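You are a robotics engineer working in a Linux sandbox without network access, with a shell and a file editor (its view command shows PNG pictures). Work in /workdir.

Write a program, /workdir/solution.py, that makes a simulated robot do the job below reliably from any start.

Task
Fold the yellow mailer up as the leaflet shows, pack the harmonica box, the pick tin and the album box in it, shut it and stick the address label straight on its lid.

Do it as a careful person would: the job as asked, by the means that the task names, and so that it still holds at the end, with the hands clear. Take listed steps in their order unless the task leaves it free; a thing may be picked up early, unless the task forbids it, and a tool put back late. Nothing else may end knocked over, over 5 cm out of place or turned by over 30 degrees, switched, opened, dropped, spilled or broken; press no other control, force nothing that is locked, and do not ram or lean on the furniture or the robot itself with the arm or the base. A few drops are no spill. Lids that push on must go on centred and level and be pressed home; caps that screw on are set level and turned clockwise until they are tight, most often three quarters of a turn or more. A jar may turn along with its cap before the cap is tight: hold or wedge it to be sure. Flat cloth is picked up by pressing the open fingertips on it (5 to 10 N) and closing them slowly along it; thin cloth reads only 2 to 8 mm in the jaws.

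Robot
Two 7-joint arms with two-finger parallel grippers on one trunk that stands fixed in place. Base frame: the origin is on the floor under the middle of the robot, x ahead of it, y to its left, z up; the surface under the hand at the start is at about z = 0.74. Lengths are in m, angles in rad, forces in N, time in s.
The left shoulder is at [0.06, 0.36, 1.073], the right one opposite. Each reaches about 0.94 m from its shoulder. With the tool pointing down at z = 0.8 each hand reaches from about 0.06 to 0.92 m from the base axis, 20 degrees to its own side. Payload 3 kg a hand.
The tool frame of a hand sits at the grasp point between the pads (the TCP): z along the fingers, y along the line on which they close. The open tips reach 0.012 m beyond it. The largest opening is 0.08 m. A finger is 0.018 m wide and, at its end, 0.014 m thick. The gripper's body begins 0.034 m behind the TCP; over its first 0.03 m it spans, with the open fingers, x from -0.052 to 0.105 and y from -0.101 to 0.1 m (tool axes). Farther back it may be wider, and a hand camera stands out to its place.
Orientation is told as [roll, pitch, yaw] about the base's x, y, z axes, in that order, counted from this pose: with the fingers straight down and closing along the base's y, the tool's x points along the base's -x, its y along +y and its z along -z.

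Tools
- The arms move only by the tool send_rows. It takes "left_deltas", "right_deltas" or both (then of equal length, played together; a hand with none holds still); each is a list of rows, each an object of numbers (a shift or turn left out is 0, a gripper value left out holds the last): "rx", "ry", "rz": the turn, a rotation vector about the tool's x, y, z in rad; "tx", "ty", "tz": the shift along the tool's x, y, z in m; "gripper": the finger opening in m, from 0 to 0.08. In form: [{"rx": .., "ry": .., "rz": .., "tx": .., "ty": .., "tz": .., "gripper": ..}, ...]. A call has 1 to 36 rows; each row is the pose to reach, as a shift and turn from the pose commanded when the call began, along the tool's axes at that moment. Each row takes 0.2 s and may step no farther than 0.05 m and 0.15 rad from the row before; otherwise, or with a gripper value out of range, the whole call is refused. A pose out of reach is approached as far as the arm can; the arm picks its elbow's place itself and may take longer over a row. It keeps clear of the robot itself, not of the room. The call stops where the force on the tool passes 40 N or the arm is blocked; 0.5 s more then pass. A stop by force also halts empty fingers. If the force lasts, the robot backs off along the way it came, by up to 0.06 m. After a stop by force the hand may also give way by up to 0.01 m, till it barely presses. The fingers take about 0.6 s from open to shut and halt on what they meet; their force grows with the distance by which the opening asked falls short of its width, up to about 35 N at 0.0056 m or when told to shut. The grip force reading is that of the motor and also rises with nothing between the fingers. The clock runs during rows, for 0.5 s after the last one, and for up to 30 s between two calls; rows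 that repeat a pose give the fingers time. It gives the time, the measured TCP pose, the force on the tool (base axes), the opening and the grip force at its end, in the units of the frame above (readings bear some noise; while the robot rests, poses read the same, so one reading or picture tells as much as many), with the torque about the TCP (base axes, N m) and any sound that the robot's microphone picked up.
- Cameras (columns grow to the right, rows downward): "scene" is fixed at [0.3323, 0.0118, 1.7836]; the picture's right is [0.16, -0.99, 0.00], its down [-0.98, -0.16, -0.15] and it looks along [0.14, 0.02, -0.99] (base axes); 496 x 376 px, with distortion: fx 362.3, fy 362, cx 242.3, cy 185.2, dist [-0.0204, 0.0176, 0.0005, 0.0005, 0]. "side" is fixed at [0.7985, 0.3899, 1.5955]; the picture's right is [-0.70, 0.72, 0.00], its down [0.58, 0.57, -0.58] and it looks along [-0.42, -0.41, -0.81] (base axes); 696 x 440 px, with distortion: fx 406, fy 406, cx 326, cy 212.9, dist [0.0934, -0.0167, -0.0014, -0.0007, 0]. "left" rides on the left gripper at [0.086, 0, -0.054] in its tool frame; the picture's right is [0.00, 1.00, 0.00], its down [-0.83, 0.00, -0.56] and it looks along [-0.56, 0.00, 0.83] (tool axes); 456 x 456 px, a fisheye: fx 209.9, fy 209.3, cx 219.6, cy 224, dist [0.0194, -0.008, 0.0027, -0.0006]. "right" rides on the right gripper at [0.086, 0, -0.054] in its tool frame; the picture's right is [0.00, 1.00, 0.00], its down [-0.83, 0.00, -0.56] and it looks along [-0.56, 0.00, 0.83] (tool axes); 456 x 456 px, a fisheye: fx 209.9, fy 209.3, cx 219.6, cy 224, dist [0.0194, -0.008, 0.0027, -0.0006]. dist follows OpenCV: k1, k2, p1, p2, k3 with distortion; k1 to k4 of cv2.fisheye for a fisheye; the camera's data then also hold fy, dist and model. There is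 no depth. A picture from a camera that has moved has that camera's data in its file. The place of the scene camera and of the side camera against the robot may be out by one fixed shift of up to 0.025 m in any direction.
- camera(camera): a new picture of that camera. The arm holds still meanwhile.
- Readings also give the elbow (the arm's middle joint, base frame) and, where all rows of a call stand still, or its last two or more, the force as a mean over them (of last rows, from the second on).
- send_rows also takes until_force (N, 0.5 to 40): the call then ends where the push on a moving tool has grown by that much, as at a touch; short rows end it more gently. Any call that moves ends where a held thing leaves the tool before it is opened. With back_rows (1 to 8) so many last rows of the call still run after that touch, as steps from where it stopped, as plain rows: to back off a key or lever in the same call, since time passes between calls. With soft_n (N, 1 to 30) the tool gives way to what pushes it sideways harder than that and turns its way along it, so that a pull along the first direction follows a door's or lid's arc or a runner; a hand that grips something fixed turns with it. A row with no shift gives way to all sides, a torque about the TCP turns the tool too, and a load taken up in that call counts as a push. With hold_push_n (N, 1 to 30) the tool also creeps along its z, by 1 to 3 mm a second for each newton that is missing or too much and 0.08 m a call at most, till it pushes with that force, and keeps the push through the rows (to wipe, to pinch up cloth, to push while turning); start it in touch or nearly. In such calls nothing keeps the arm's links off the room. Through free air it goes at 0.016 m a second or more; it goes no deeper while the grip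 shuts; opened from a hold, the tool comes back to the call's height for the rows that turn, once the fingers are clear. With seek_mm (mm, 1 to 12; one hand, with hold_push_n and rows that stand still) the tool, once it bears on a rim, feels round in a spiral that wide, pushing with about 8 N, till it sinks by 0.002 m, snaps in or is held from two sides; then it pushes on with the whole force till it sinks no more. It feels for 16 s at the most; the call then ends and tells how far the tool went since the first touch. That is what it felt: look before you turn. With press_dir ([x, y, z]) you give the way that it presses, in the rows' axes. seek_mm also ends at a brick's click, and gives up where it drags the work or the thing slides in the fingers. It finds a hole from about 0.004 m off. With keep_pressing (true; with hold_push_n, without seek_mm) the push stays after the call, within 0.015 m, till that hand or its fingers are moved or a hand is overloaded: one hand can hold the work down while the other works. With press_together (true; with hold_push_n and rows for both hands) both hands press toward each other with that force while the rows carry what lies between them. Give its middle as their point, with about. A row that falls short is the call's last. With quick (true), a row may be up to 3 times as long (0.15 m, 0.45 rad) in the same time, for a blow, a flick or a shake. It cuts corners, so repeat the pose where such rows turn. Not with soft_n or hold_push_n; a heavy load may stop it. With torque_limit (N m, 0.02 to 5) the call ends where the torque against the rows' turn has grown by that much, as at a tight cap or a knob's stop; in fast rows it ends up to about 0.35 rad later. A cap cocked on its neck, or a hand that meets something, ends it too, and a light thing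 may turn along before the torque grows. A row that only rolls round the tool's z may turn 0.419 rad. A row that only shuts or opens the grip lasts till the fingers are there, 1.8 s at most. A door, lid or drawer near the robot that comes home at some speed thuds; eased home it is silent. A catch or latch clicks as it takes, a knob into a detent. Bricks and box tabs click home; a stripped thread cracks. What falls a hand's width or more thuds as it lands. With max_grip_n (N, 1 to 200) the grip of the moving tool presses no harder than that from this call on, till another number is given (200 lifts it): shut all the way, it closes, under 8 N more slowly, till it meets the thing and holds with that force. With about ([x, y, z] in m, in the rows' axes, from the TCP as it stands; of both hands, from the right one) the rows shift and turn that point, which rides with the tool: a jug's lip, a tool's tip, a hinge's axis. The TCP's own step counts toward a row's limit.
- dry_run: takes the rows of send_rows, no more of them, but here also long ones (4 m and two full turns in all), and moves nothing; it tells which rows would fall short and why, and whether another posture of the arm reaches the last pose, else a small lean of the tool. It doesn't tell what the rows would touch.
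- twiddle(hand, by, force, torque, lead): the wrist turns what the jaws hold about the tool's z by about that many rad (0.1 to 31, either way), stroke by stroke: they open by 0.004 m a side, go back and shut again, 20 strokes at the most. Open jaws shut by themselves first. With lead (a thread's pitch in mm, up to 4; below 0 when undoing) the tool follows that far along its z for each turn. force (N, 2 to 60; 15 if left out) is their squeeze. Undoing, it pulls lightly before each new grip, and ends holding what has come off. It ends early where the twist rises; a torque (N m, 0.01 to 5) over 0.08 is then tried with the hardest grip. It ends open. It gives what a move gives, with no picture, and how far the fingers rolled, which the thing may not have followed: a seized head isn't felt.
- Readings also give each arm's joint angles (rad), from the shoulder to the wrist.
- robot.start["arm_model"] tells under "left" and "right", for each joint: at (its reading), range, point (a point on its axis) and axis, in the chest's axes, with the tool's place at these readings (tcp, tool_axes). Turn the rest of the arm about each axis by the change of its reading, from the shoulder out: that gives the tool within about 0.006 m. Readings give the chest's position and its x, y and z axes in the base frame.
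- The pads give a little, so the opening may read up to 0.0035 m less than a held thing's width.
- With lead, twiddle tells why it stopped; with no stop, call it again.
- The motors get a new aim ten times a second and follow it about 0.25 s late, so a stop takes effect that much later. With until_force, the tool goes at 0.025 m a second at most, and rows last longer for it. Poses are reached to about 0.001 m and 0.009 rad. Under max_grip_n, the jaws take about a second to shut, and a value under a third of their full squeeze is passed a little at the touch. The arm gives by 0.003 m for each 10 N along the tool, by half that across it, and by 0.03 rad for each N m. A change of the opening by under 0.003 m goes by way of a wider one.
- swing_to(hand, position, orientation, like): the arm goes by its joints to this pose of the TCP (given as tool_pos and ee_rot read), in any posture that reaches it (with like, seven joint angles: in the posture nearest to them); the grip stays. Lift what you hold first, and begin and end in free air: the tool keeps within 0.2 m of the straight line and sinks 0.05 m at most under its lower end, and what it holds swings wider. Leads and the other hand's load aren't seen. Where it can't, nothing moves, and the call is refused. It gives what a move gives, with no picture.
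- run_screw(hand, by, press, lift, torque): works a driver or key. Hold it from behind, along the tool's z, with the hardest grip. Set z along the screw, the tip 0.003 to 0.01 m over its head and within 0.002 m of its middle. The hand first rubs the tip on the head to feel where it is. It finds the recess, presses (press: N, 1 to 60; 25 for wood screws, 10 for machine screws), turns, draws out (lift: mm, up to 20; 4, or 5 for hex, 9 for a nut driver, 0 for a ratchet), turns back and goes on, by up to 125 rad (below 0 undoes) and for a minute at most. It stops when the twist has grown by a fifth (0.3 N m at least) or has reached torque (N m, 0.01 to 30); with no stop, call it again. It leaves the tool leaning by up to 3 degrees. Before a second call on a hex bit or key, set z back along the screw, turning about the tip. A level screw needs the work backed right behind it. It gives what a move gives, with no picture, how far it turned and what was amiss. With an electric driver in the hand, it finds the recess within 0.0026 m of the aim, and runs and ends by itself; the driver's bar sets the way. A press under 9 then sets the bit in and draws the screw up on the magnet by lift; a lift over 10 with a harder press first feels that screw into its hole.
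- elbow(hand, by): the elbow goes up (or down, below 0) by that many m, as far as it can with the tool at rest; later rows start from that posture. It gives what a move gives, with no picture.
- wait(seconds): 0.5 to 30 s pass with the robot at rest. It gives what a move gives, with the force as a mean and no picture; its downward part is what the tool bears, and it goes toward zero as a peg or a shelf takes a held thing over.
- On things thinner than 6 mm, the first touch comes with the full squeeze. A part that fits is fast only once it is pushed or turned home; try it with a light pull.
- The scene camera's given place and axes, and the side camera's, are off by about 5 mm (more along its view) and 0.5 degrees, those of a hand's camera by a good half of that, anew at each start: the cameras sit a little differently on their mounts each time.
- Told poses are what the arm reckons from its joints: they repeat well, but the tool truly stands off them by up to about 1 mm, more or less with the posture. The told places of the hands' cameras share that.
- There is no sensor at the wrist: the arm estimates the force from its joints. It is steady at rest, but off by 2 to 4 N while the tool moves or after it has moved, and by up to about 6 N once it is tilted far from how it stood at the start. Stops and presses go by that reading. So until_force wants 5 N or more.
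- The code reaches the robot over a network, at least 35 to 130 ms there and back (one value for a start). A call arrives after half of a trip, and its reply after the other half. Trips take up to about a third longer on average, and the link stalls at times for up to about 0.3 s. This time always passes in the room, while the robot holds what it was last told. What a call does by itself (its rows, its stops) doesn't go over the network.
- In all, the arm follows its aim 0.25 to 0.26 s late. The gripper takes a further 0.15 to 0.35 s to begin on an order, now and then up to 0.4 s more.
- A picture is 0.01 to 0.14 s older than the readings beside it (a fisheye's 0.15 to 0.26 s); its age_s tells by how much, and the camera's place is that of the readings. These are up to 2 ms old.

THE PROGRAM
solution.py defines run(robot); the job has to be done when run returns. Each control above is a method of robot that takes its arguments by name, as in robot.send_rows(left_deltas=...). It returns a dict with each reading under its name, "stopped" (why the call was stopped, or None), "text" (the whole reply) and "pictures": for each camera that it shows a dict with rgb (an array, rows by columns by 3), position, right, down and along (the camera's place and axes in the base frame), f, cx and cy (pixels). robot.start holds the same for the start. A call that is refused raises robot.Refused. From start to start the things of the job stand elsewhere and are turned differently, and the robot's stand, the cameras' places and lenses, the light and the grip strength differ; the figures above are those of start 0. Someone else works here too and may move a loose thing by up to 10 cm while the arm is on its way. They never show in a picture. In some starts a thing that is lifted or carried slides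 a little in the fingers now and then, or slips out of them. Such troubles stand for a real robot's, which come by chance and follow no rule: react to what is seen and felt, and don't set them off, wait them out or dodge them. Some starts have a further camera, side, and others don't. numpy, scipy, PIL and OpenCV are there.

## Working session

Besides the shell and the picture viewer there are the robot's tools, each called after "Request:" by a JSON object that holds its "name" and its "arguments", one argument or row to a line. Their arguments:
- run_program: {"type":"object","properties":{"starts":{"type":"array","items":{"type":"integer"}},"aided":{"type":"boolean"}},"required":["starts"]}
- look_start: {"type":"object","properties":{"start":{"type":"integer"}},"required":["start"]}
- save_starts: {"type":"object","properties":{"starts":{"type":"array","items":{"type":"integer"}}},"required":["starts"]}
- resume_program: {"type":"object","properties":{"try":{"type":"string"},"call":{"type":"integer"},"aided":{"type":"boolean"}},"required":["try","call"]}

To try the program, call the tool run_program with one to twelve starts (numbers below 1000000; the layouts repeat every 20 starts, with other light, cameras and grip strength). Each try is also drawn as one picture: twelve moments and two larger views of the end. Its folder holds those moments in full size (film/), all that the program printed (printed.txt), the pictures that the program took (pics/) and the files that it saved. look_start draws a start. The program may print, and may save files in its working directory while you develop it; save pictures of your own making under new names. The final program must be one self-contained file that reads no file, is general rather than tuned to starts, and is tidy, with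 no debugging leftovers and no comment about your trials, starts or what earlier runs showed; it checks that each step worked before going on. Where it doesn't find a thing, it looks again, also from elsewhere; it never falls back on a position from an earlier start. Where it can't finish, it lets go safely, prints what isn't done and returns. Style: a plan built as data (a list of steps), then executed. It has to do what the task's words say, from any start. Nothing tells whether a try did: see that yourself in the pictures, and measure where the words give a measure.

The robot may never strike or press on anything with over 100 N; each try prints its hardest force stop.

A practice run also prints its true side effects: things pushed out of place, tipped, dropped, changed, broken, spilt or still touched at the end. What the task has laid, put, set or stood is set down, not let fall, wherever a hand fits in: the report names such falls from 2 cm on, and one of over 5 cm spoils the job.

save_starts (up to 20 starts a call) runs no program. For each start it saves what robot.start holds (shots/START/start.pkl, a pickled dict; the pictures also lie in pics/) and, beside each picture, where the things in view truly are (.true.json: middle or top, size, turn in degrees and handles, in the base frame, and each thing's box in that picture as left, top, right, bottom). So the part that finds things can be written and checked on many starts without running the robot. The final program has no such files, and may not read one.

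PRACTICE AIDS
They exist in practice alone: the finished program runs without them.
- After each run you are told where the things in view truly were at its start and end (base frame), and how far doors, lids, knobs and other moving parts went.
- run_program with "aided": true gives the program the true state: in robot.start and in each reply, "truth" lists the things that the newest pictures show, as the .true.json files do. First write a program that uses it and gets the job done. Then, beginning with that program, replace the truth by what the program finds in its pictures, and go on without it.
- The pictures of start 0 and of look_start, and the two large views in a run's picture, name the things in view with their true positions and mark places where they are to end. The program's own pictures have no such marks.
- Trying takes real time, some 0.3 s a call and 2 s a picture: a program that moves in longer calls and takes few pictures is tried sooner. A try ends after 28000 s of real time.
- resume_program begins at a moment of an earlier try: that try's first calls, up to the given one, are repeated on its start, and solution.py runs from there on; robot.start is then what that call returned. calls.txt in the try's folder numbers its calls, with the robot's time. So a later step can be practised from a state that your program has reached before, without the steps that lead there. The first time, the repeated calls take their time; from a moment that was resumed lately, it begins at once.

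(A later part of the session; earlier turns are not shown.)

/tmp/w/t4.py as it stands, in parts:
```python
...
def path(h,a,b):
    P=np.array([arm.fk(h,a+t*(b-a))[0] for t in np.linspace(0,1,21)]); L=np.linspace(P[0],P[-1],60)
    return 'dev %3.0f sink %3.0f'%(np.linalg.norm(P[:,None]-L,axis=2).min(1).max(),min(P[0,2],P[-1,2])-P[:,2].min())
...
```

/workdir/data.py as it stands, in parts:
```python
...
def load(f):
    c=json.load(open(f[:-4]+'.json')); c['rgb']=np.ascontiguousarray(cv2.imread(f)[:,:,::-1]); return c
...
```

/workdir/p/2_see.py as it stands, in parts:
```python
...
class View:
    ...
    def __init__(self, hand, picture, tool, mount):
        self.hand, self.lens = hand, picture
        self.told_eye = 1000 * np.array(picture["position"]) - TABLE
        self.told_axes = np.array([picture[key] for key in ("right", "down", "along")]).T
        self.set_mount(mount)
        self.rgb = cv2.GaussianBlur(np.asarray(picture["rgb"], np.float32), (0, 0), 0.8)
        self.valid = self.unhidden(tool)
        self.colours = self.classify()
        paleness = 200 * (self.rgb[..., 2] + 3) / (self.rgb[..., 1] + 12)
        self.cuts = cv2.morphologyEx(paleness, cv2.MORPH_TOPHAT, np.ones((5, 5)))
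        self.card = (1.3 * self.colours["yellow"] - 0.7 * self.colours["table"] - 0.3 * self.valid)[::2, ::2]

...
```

View /workdir/runs/055_start919/film.png

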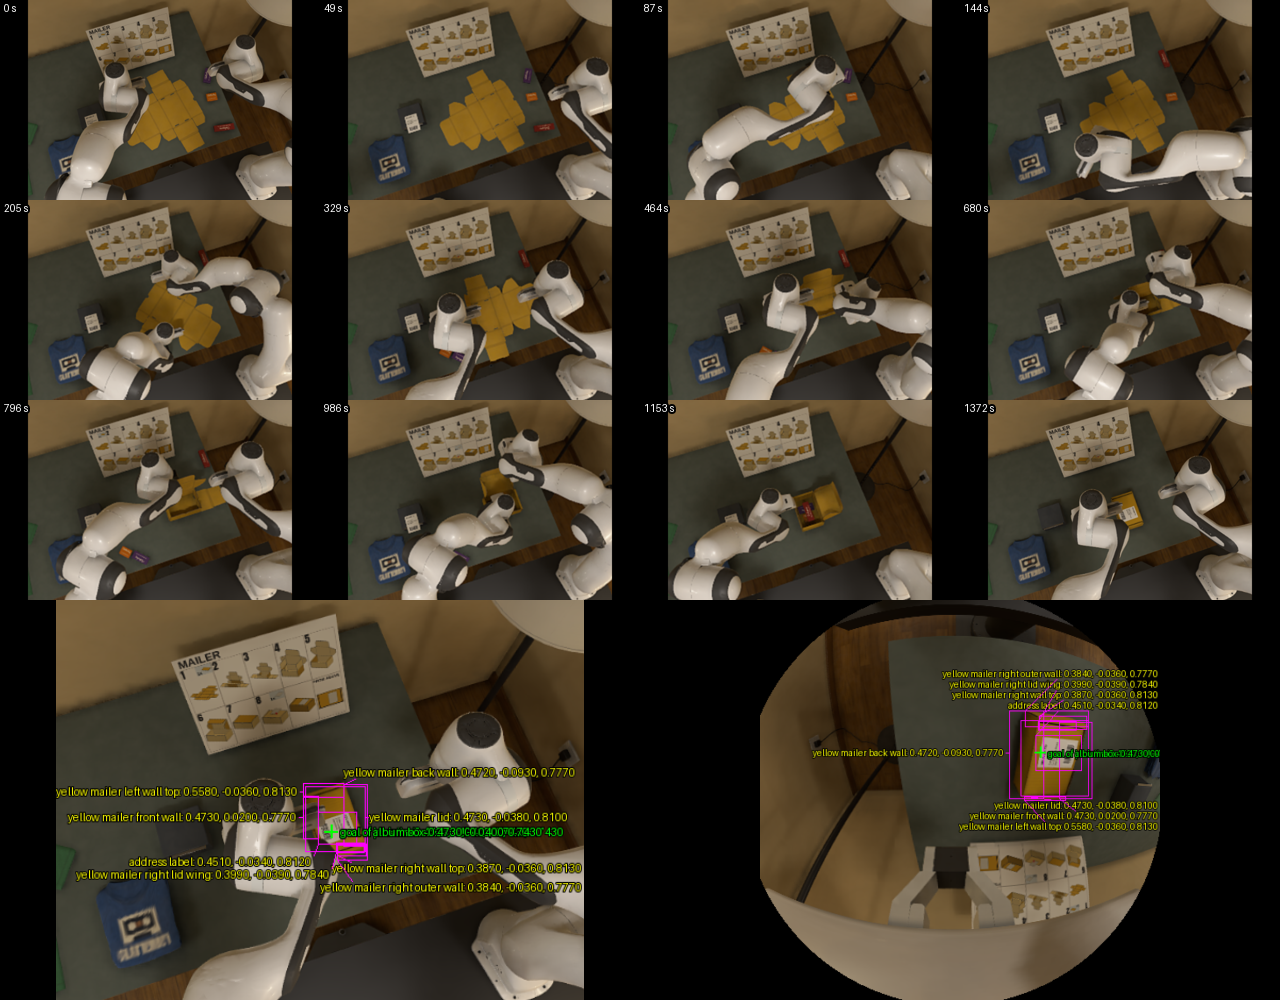

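```bash
cd /workdir && ls runs/055_start919/pics/*.png | tail -50 | xargs -n1 basename | tr '\n' ' '; echo; cat p/7_pack.py
```

```text
169_right.png 189_left.png 190_right.png 205_left.png 206_right.png 221_left.png 222_right.png 239_left.png 240_right.png 263_left.png 264_right.png 286_left.png 287_right.png 335_left.png 336_right.png 364_left.png 365_right.png 398_left.png 399_right.png 415_left.png 416_right.png 432_left.png 433_right.png 453_left.png 454_right.png 460_left.png 464_left.png 477_left.png 478_right.png 484_left.png 488_left.png 500_left.png 501_right.png 508_right.png 512_right.png 524_left.png 525_right.png 542_left.png 543_right.png 559_left.png 560_right.png 577_left.png 578_right.png 584_left.png 598_right.png 601_right.png 612_left.png 613_right.png 629_left.png 630_right.png 

# ---------------------------------------------------------------- the things to pack

LOW = 45


def grasp_pose(hand, frame, height, opening=None):
    """The jaws across an item that lies in this frame, whichever way round suits the wrist."""
    return min((frame((0, 0, height), down(azimuth), opening=opening) for azimuth in (0, 180)),
               key=lambda pose: abs(wrist_roll(hand, pose)))


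def hand_for(frame, liked):
    """The liked hand if it reaches down to this spot, else the one that does better."""
    return min((liked, OTHER[liked]), key=lambda hand: max(abs(reach(hand, frame.origin) - 530), 240))


def holding(arms, hand, name):
    return abs(arms.pose(hand).opening - ITEMS[name].width + 1) < 4.5


def tall_things(job):
    return job.obstacles | ground([rectangle(-88, 88, -58, 180)] * len(job.latched), [job.box])


def way_out(job, name, hand, place, view):
    """The nearest frame where there is room to grip an item and carry it off, unless there is where it lies."""
    length, width = ITEMS[name][:2]
    fingers, body = [rectangle(-7, 7, -width / 2 - 18, width / 2 + 18)], [SHAPES[name].plates[name].corners]
    tall = tall_things(job)
    others = item_ground({other: find_item([view], other, job.table) or job.items[other]
                          for other in ITEMS.keys() - job.stowed - {name}}, 0)

    def cramped(margin):
        return ((overlap(place.yaw, (clearance(others) <= margin, fingers), (clearance(tall) <= margin, GRIPPER)) > 0.5)
                | ~open_way(job.obstacles, job.box.origin, length / 2 + margin))

    distance = np.linalg.norm(MAP - place.origin[:2], axis=2)
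    if not cramped(0).flat[np.argmin(distance)]:
        return None
    snags = on_the_way(overlap(place.yaw, (others | tall | (job.table == 0), body)), place.origin).mean(0)
    unfit = cramped(12) | (np.abs(reach(hand, MAP) - 530) > 260)
    return cheapest(distance * (1 + snags / 3) + 1e4 * unfit, place.yaw)


def drag(job, name, hand, goal):
    """Drag an item with the shut fingertips on its top and the hand leaning away from what stands near."""
    arms, place, top, tall = job.arms, Frame.of(job.items[name]), ITEMS[name].height, tall_things(job)

    def finger(azimuth, height):
        return Frame(place.x, place.y, azimuth)((0, 0, height), ry(14) @ down(0), (8, 0, 12), 0)

    def trouble(azimuth):
        outline = ground(GRIPPER, [Frame(place.x, place.y, azimuth)], 15)
        return 3 * (outline & tall).sum() + (wrist_roll(hand, finger(azimuth, 0)) / 30) ** 4

    best = min(range(0, 360, 15), key=trouble)
    arms.travel({hand: finger(best, top + 10)}, 20)
    arms.set_down(hand, top - 3)
    job.items[name].update(x=goal.x, y=goal.y)
    there = shifted(arms.pose(hand), goal.origin - place.origin - (0, 0, 2.5))
    arms.move({hand: [there, at_height(there, LOW)]}, 6)


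def take_hold(job, name, hand, depth):
    """Look at an item from close above, drag it free if need be and grip it so deep. Give where it was gripped."""
    arms, item = job.arms, ITEMS[name]
    for _ in range(4):
        place = Frame.of(job.items[name])
        arms.travel({hand: held_out(hand, grasp_pose(hand, place, 85, 75), 320)})
        arms.wait(0.5)
        view = job.view(hand)
        found = find_item([view], name, job.table)
        need(found, f"the {name} is not where it was")
        job.items[name] = found
        if Frame.of(found).near(place, 15, 15, period=180):
            azimuth = np.degrees(np.arctan2(*arms.aim[hand].axes[1::-1, 0]))
            place = Frame(found["x"], found["y"], azimuth + wrap(found["yaw"] - azimuth, 180))
            goal = way_out(job, name, hand, place, view)
            if not goal:
                break
            drag(job, name, hand, goal)
    else:
        raise Setback(f"the {name} does not come to lie free")
    arms.move({hand: place((0, 0, item.height + 14), down(0), opening=item.width + 14)}, 20, hold=1)
    arms.move({hand: place((0, 0, item.height - depth), down(0))}, 5, until_force=12)
    arms.grip(hand, 0)
    need(holding(arms, hand, name), f"the {name} is not in the jaws")
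    return place


def shows_in_place(view, name, place):
    """Whether an item's colour ends where its end toward the camera should be."""
    length, _, height, colour = ITEMS[name]
    lines = [[(length / 2 + x, y, height / 2) for y in range(-12, 13, 3)] for x in (-12, 12)]
    inside, beyond = view.sample(view.colours[colour], view.project(place.world(lines))).mean(1)
    return inside > beyond + 0.15


def pick_up(job, name, hand, depth):
    """Lift an item over its like. One that does not show in the middle of the jaws is gripped anew first."""
    arms = job.arms

    def lift():
        over = at_height(arms.aim[hand], LOW)
        arms.move({hand: blend(over, held_out(hand, over, 320), 0.25)}, 12)

    job.stand_alone(hand, Frame.of(job.items[name]).origin)
    place = take_hold(job, name, hand, depth)
    if not shows_in_place(job.view(hand), name, place):
        arms.grip(hand, ITEMS[name].width + 14)
        lift()
        take_hold(job, name, hand, depth)
    lift()


def in_the_way(job):
    """The ground that the work needs, and the items that lie on it."""
    route = blank_route(job.box, job.stations["walls"]) if job.fold("front") < 45 else []
    taken = work_ground(job.stations) | ground(BLANK + NOTCHES, route, 15)
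    core = cv2.erode(np.uint8(taken), np.ones((3, 3)))
    return taken, [name for name in reversed(ITEMS) if core[item_ground({name: job.items[name]}, 0)].sum() > 6]


def way_is_clear(job):
    for name in filter(job.has_left, ITEMS):
        need(job.find_again(name), f"the {name} is not to be seen")
    return not in_the_way(job)[1]


def clear_the_way(job):
    """Put aside each item that is in the way; to change hands, it is set down on the blank."""
    arms = job.arms
    taken, names = in_the_way(job)
    for name in names:
        item = ITEMS[name]
        others = {other: state for other, state in job.items.items() if other != name}
        spot = parking_place(name, job.table, taken, job.obstacles, others, job.stations["sides"])
        first = hand_for(Frame.of(job.items[name]), hand_for(spot, RIGHT))
        last = hand_for(spot, first)
        for hand, goal, floor in [(first, job.box, 3)] * (first != last) + [(last, spot, 0)]:
            on_blank = (item_ground({name: job.items[name]}, 0) & ground(BLANK, [job.box])).sum() * CELL ** 2
            lifted = 3 * min(1, 2 * on_blank / (item.length * item.width))
            pick_up(job, name, hand, item.height - 4 - lifted)
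            arms.travel({hand: grasp_pose(hand, goal, LOW)}, 25)
            need(holding(arms, hand, name), f"the {name} slipped out")
            arms.move({hand: at_height(arms.aim[hand], floor + 15)}, 10)
            arms.set_down(hand, floor + 5)
            arms.grip(hand, item.width + 14)
            job.items[name] = {"x": goal.x, "y": goal.y, "yaw": goal.yaw}
            arms.rise()


def hand_fits(job, name):
    """Whether the hand can come down on an item without meeting the mailer."""
    x, y, _ = job.box.local(Frame.of(job.items[name]).origin)
    return abs(x) > 205 or not -180 < y < 310


def draw_mailer_away(job, name):
    x, y, _ = job.box.local(Frame.of(job.items[name]).origin)
    shift = min((x - np.copysign(220, x), 0, 0), (0, y + 195, 0), (0, y - 325, 0), key=np.linalg.norm)
    carry_mailer(job, Frame(*job.box.world(shift)[:2], job.box.yaw))


# Where each item goes: x, the hand camera's azimuth, the hand's tilt, the fingertips' height and the grip's depth.
BERTHS = {"pick tin": (25, -90, 0, 29.5, 6), "album box": (-25, -90, 0, 29.5, 6), "harmonica box": (0, 0, 13, 40, 8)}


def pack(job, name):
    """Bring an item in from the side, low over the table, and set it as deep as the hand fits."""
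    arms = job.arms
    place = Frame.of(job.items[name])
    side = np.sign(job.box.local(place.origin)[0])
    hand = hand_for(place, RIGHT if side > 0 else LEFT)
    x, azimuth, tilt, height, depth = BERTHS[name]
    axes = rx(tilt) @ down(azimuth if hand == RIGHT else 180 - azimuth)

    def above(x, z):
        return job.box((x, 1 - (z - height) * np.tan(np.radians(tilt)), z), axes)

    pick_up(job, name, hand, depth)
    arms.travel({hand: job.box((side * 230, -15, LOW), axes)}, 25)
    need(holding(arms, hand, name), f"the {name} slipped out")
    arms.move({hand: [above(side * 170, 105), above(x, 105)]}, 20)
    need(holding(arms, hand, name), f"the {name} slipped out")
    job.stowed.add(name)
    arms.move({hand: above(x, height)}, 8)
    arms.grip(hand, ITEMS[name].width + 6)
    arms.move({hand: above(x, 120)}, 20)


def packed(job, name):
    """Whether the item shows inside the mailer, after it was let into it or is nowhere else to be seen."""
    if name not in job.stowed and (not job.has_left(name) or job.find_again(name)):
        return False
    inside = ground([rectangle(-70, 70, -45, 45)], [job.box])
    if from_above(job.views, ITEMS[name].colour, 25)[inside].sum() < 8 and job.find_again(name):
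        job.stowed.discard(name)
        return False
    return True
```

```bash
cd /workdir && cat > /tmp/endview2.py <<'EOF'
import json,glob,cv2,numpy as np,os
ends={904:(.460,-.084),906:(.469,-.050),910:(.443,-.053),911:(.470,-.038),913:(.458,-.040),915:(.473,-.033),918:(.466,-.035),919:(.473,-.036)}
def top(f,x,y,tag):
    c=json.load(open(f[:-4]+'.json')); im=cv2.imread(f)
    u,v=np.meshgrid(np.arange(-110,110)/1000,np.arange(-110,110)/1000)
    P=np.stack([x-v,y-u,np.full(u.shape,.812)],-1)-np.array(c['position'])
    R=np.array([c['right'],c['down'],c['along']]); Q=P@R.T
    K=np.array([[c['f'],0,c['cx']],[0,c.get('fy',c['f']),c['cy']],[0,0,1]])
    p,_=cv2.fisheye.projectPoints(Q.reshape(-1,1,3),np.zeros(3),np.zeros(3),K,np.array(c['dist'],float))
    p=p.reshape(220,220,2).astype(np.float32)
    r=cv2.remap(im,p[...,0],p[...,1],cv2.INTER_CUBIC)
    cv2.putText(r,tag+' '+os.path.basename(f)[:-4],(3,12),0,.4,(0,255,255),1); return r
ims=[]
for s,(x,y) in ends.items():
    L=sorted(glob.glob(f'runs/055_start{s}/pics/*_left.png')); R=sorted(glob.glob(f'runs/055_start{s}/pics/*_right.png'))
    ims.append(np.hstack([top(f,x,y,str(s)) for f in (L[-5],L[-1],R[-1])]))
cv2.imwrite('v/ends055.png',np.vstack([np.hstack(ims[i:i+2]) for i in range(0,8,2)]))
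EOF
python /tmp/endview2.py; grep -n -i "thud\|left the tool" runs/05[45]_start9*/calls.txt | cut -c1-220 | head; head -c 600 runs/055_start906/calls.txt
```

```text
1 1.1 s wait
2 2.2 s send_rows
3 4.1 s swing_to
4 5.2 s swing_to
5 7.0 s send_rows
6 7.0 s camera
7 7.2 s camera
8 9.7 s swing_to
9 11.6 s swing_to
10 15.0 s send_rows
11 15.1 s camera
12 18.5 s send_rows
13 18.6 s camera
14 20.2 s send_rows
15 24.3 s swing_to
16 26.0 s swing_to
17 30.5 s send_rows
18 30.6 s camera
19 34.0 s send_rows
20 34.0 s camera
21 35.5 s send_rows
22 39.7 s swing_to
23 41.4 s swing_to
24 46.4 s swing_to
25 47.6 s swing_to
26 49.3 s swing_to
27 50.7 s swing_to
28 51.7 s send_rows
29 51.7 s camera
30 51.9 s camera
31 54.3 s swing_to
32 56.2 s swing_to
33 57.6 s swing_to
3
```

View /workdir/v/ends055.png

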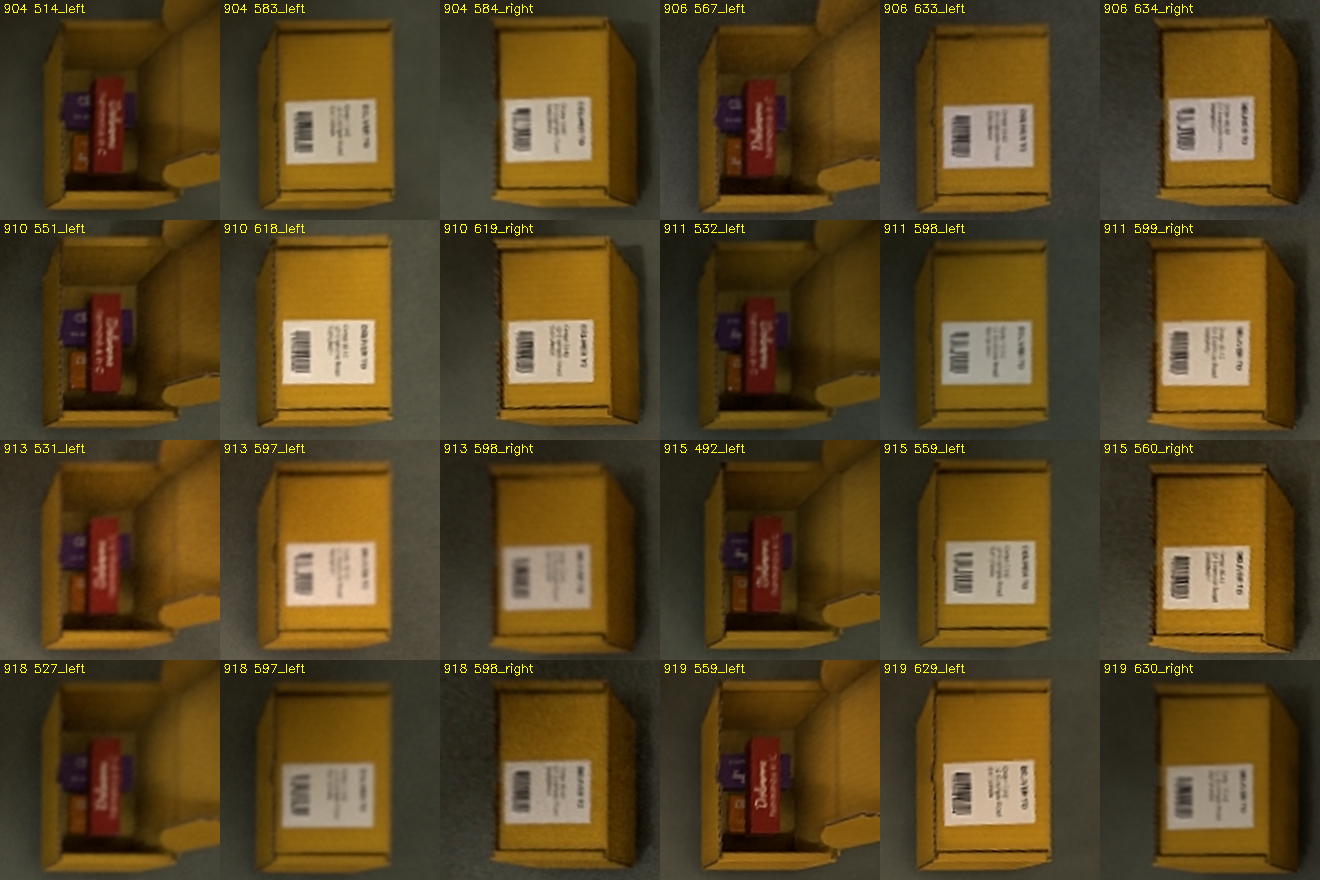

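```bash
cd /workdir && cmp solution.py runs/055_start919/solution.py && cmp solution.py runs/054_start900/solution.py && echo "final file = tried file"; cat runs/05[45]_start9*/printed.txt | sed -E 's/row [0-9]+/row N/' | cut -c1-95 | sort | uniq -c | sort -rn
```

```text
final file = tried file
     20 The mailer is folded, packed, shut and labelled.
      3 roll the left side wall: stopped in row N (left hand): the force on the tool passed its limit a
      3 raise the front wall: stopped in row N (right hand): the force on the tool passed its limit at 
      2 pack the pick tin: the pick tin is not in the jaws
      1 pack the harmonica box: stopped in row N (left hand): the held thing left the tool; the command
      1 pack the album box: the album box slipped out
      1 pack the album box: the album box is not in the jaws
      1 pack the album box: stopped in row N (right hand): the held thing left the tool; the commanded 
      1 make room: the pick tin is not in the jaws
      1 make room: the album box is not in the jaws
      1 make room: stopped in row N (right hand): the held thing left the tool; the commanded pose is n
```

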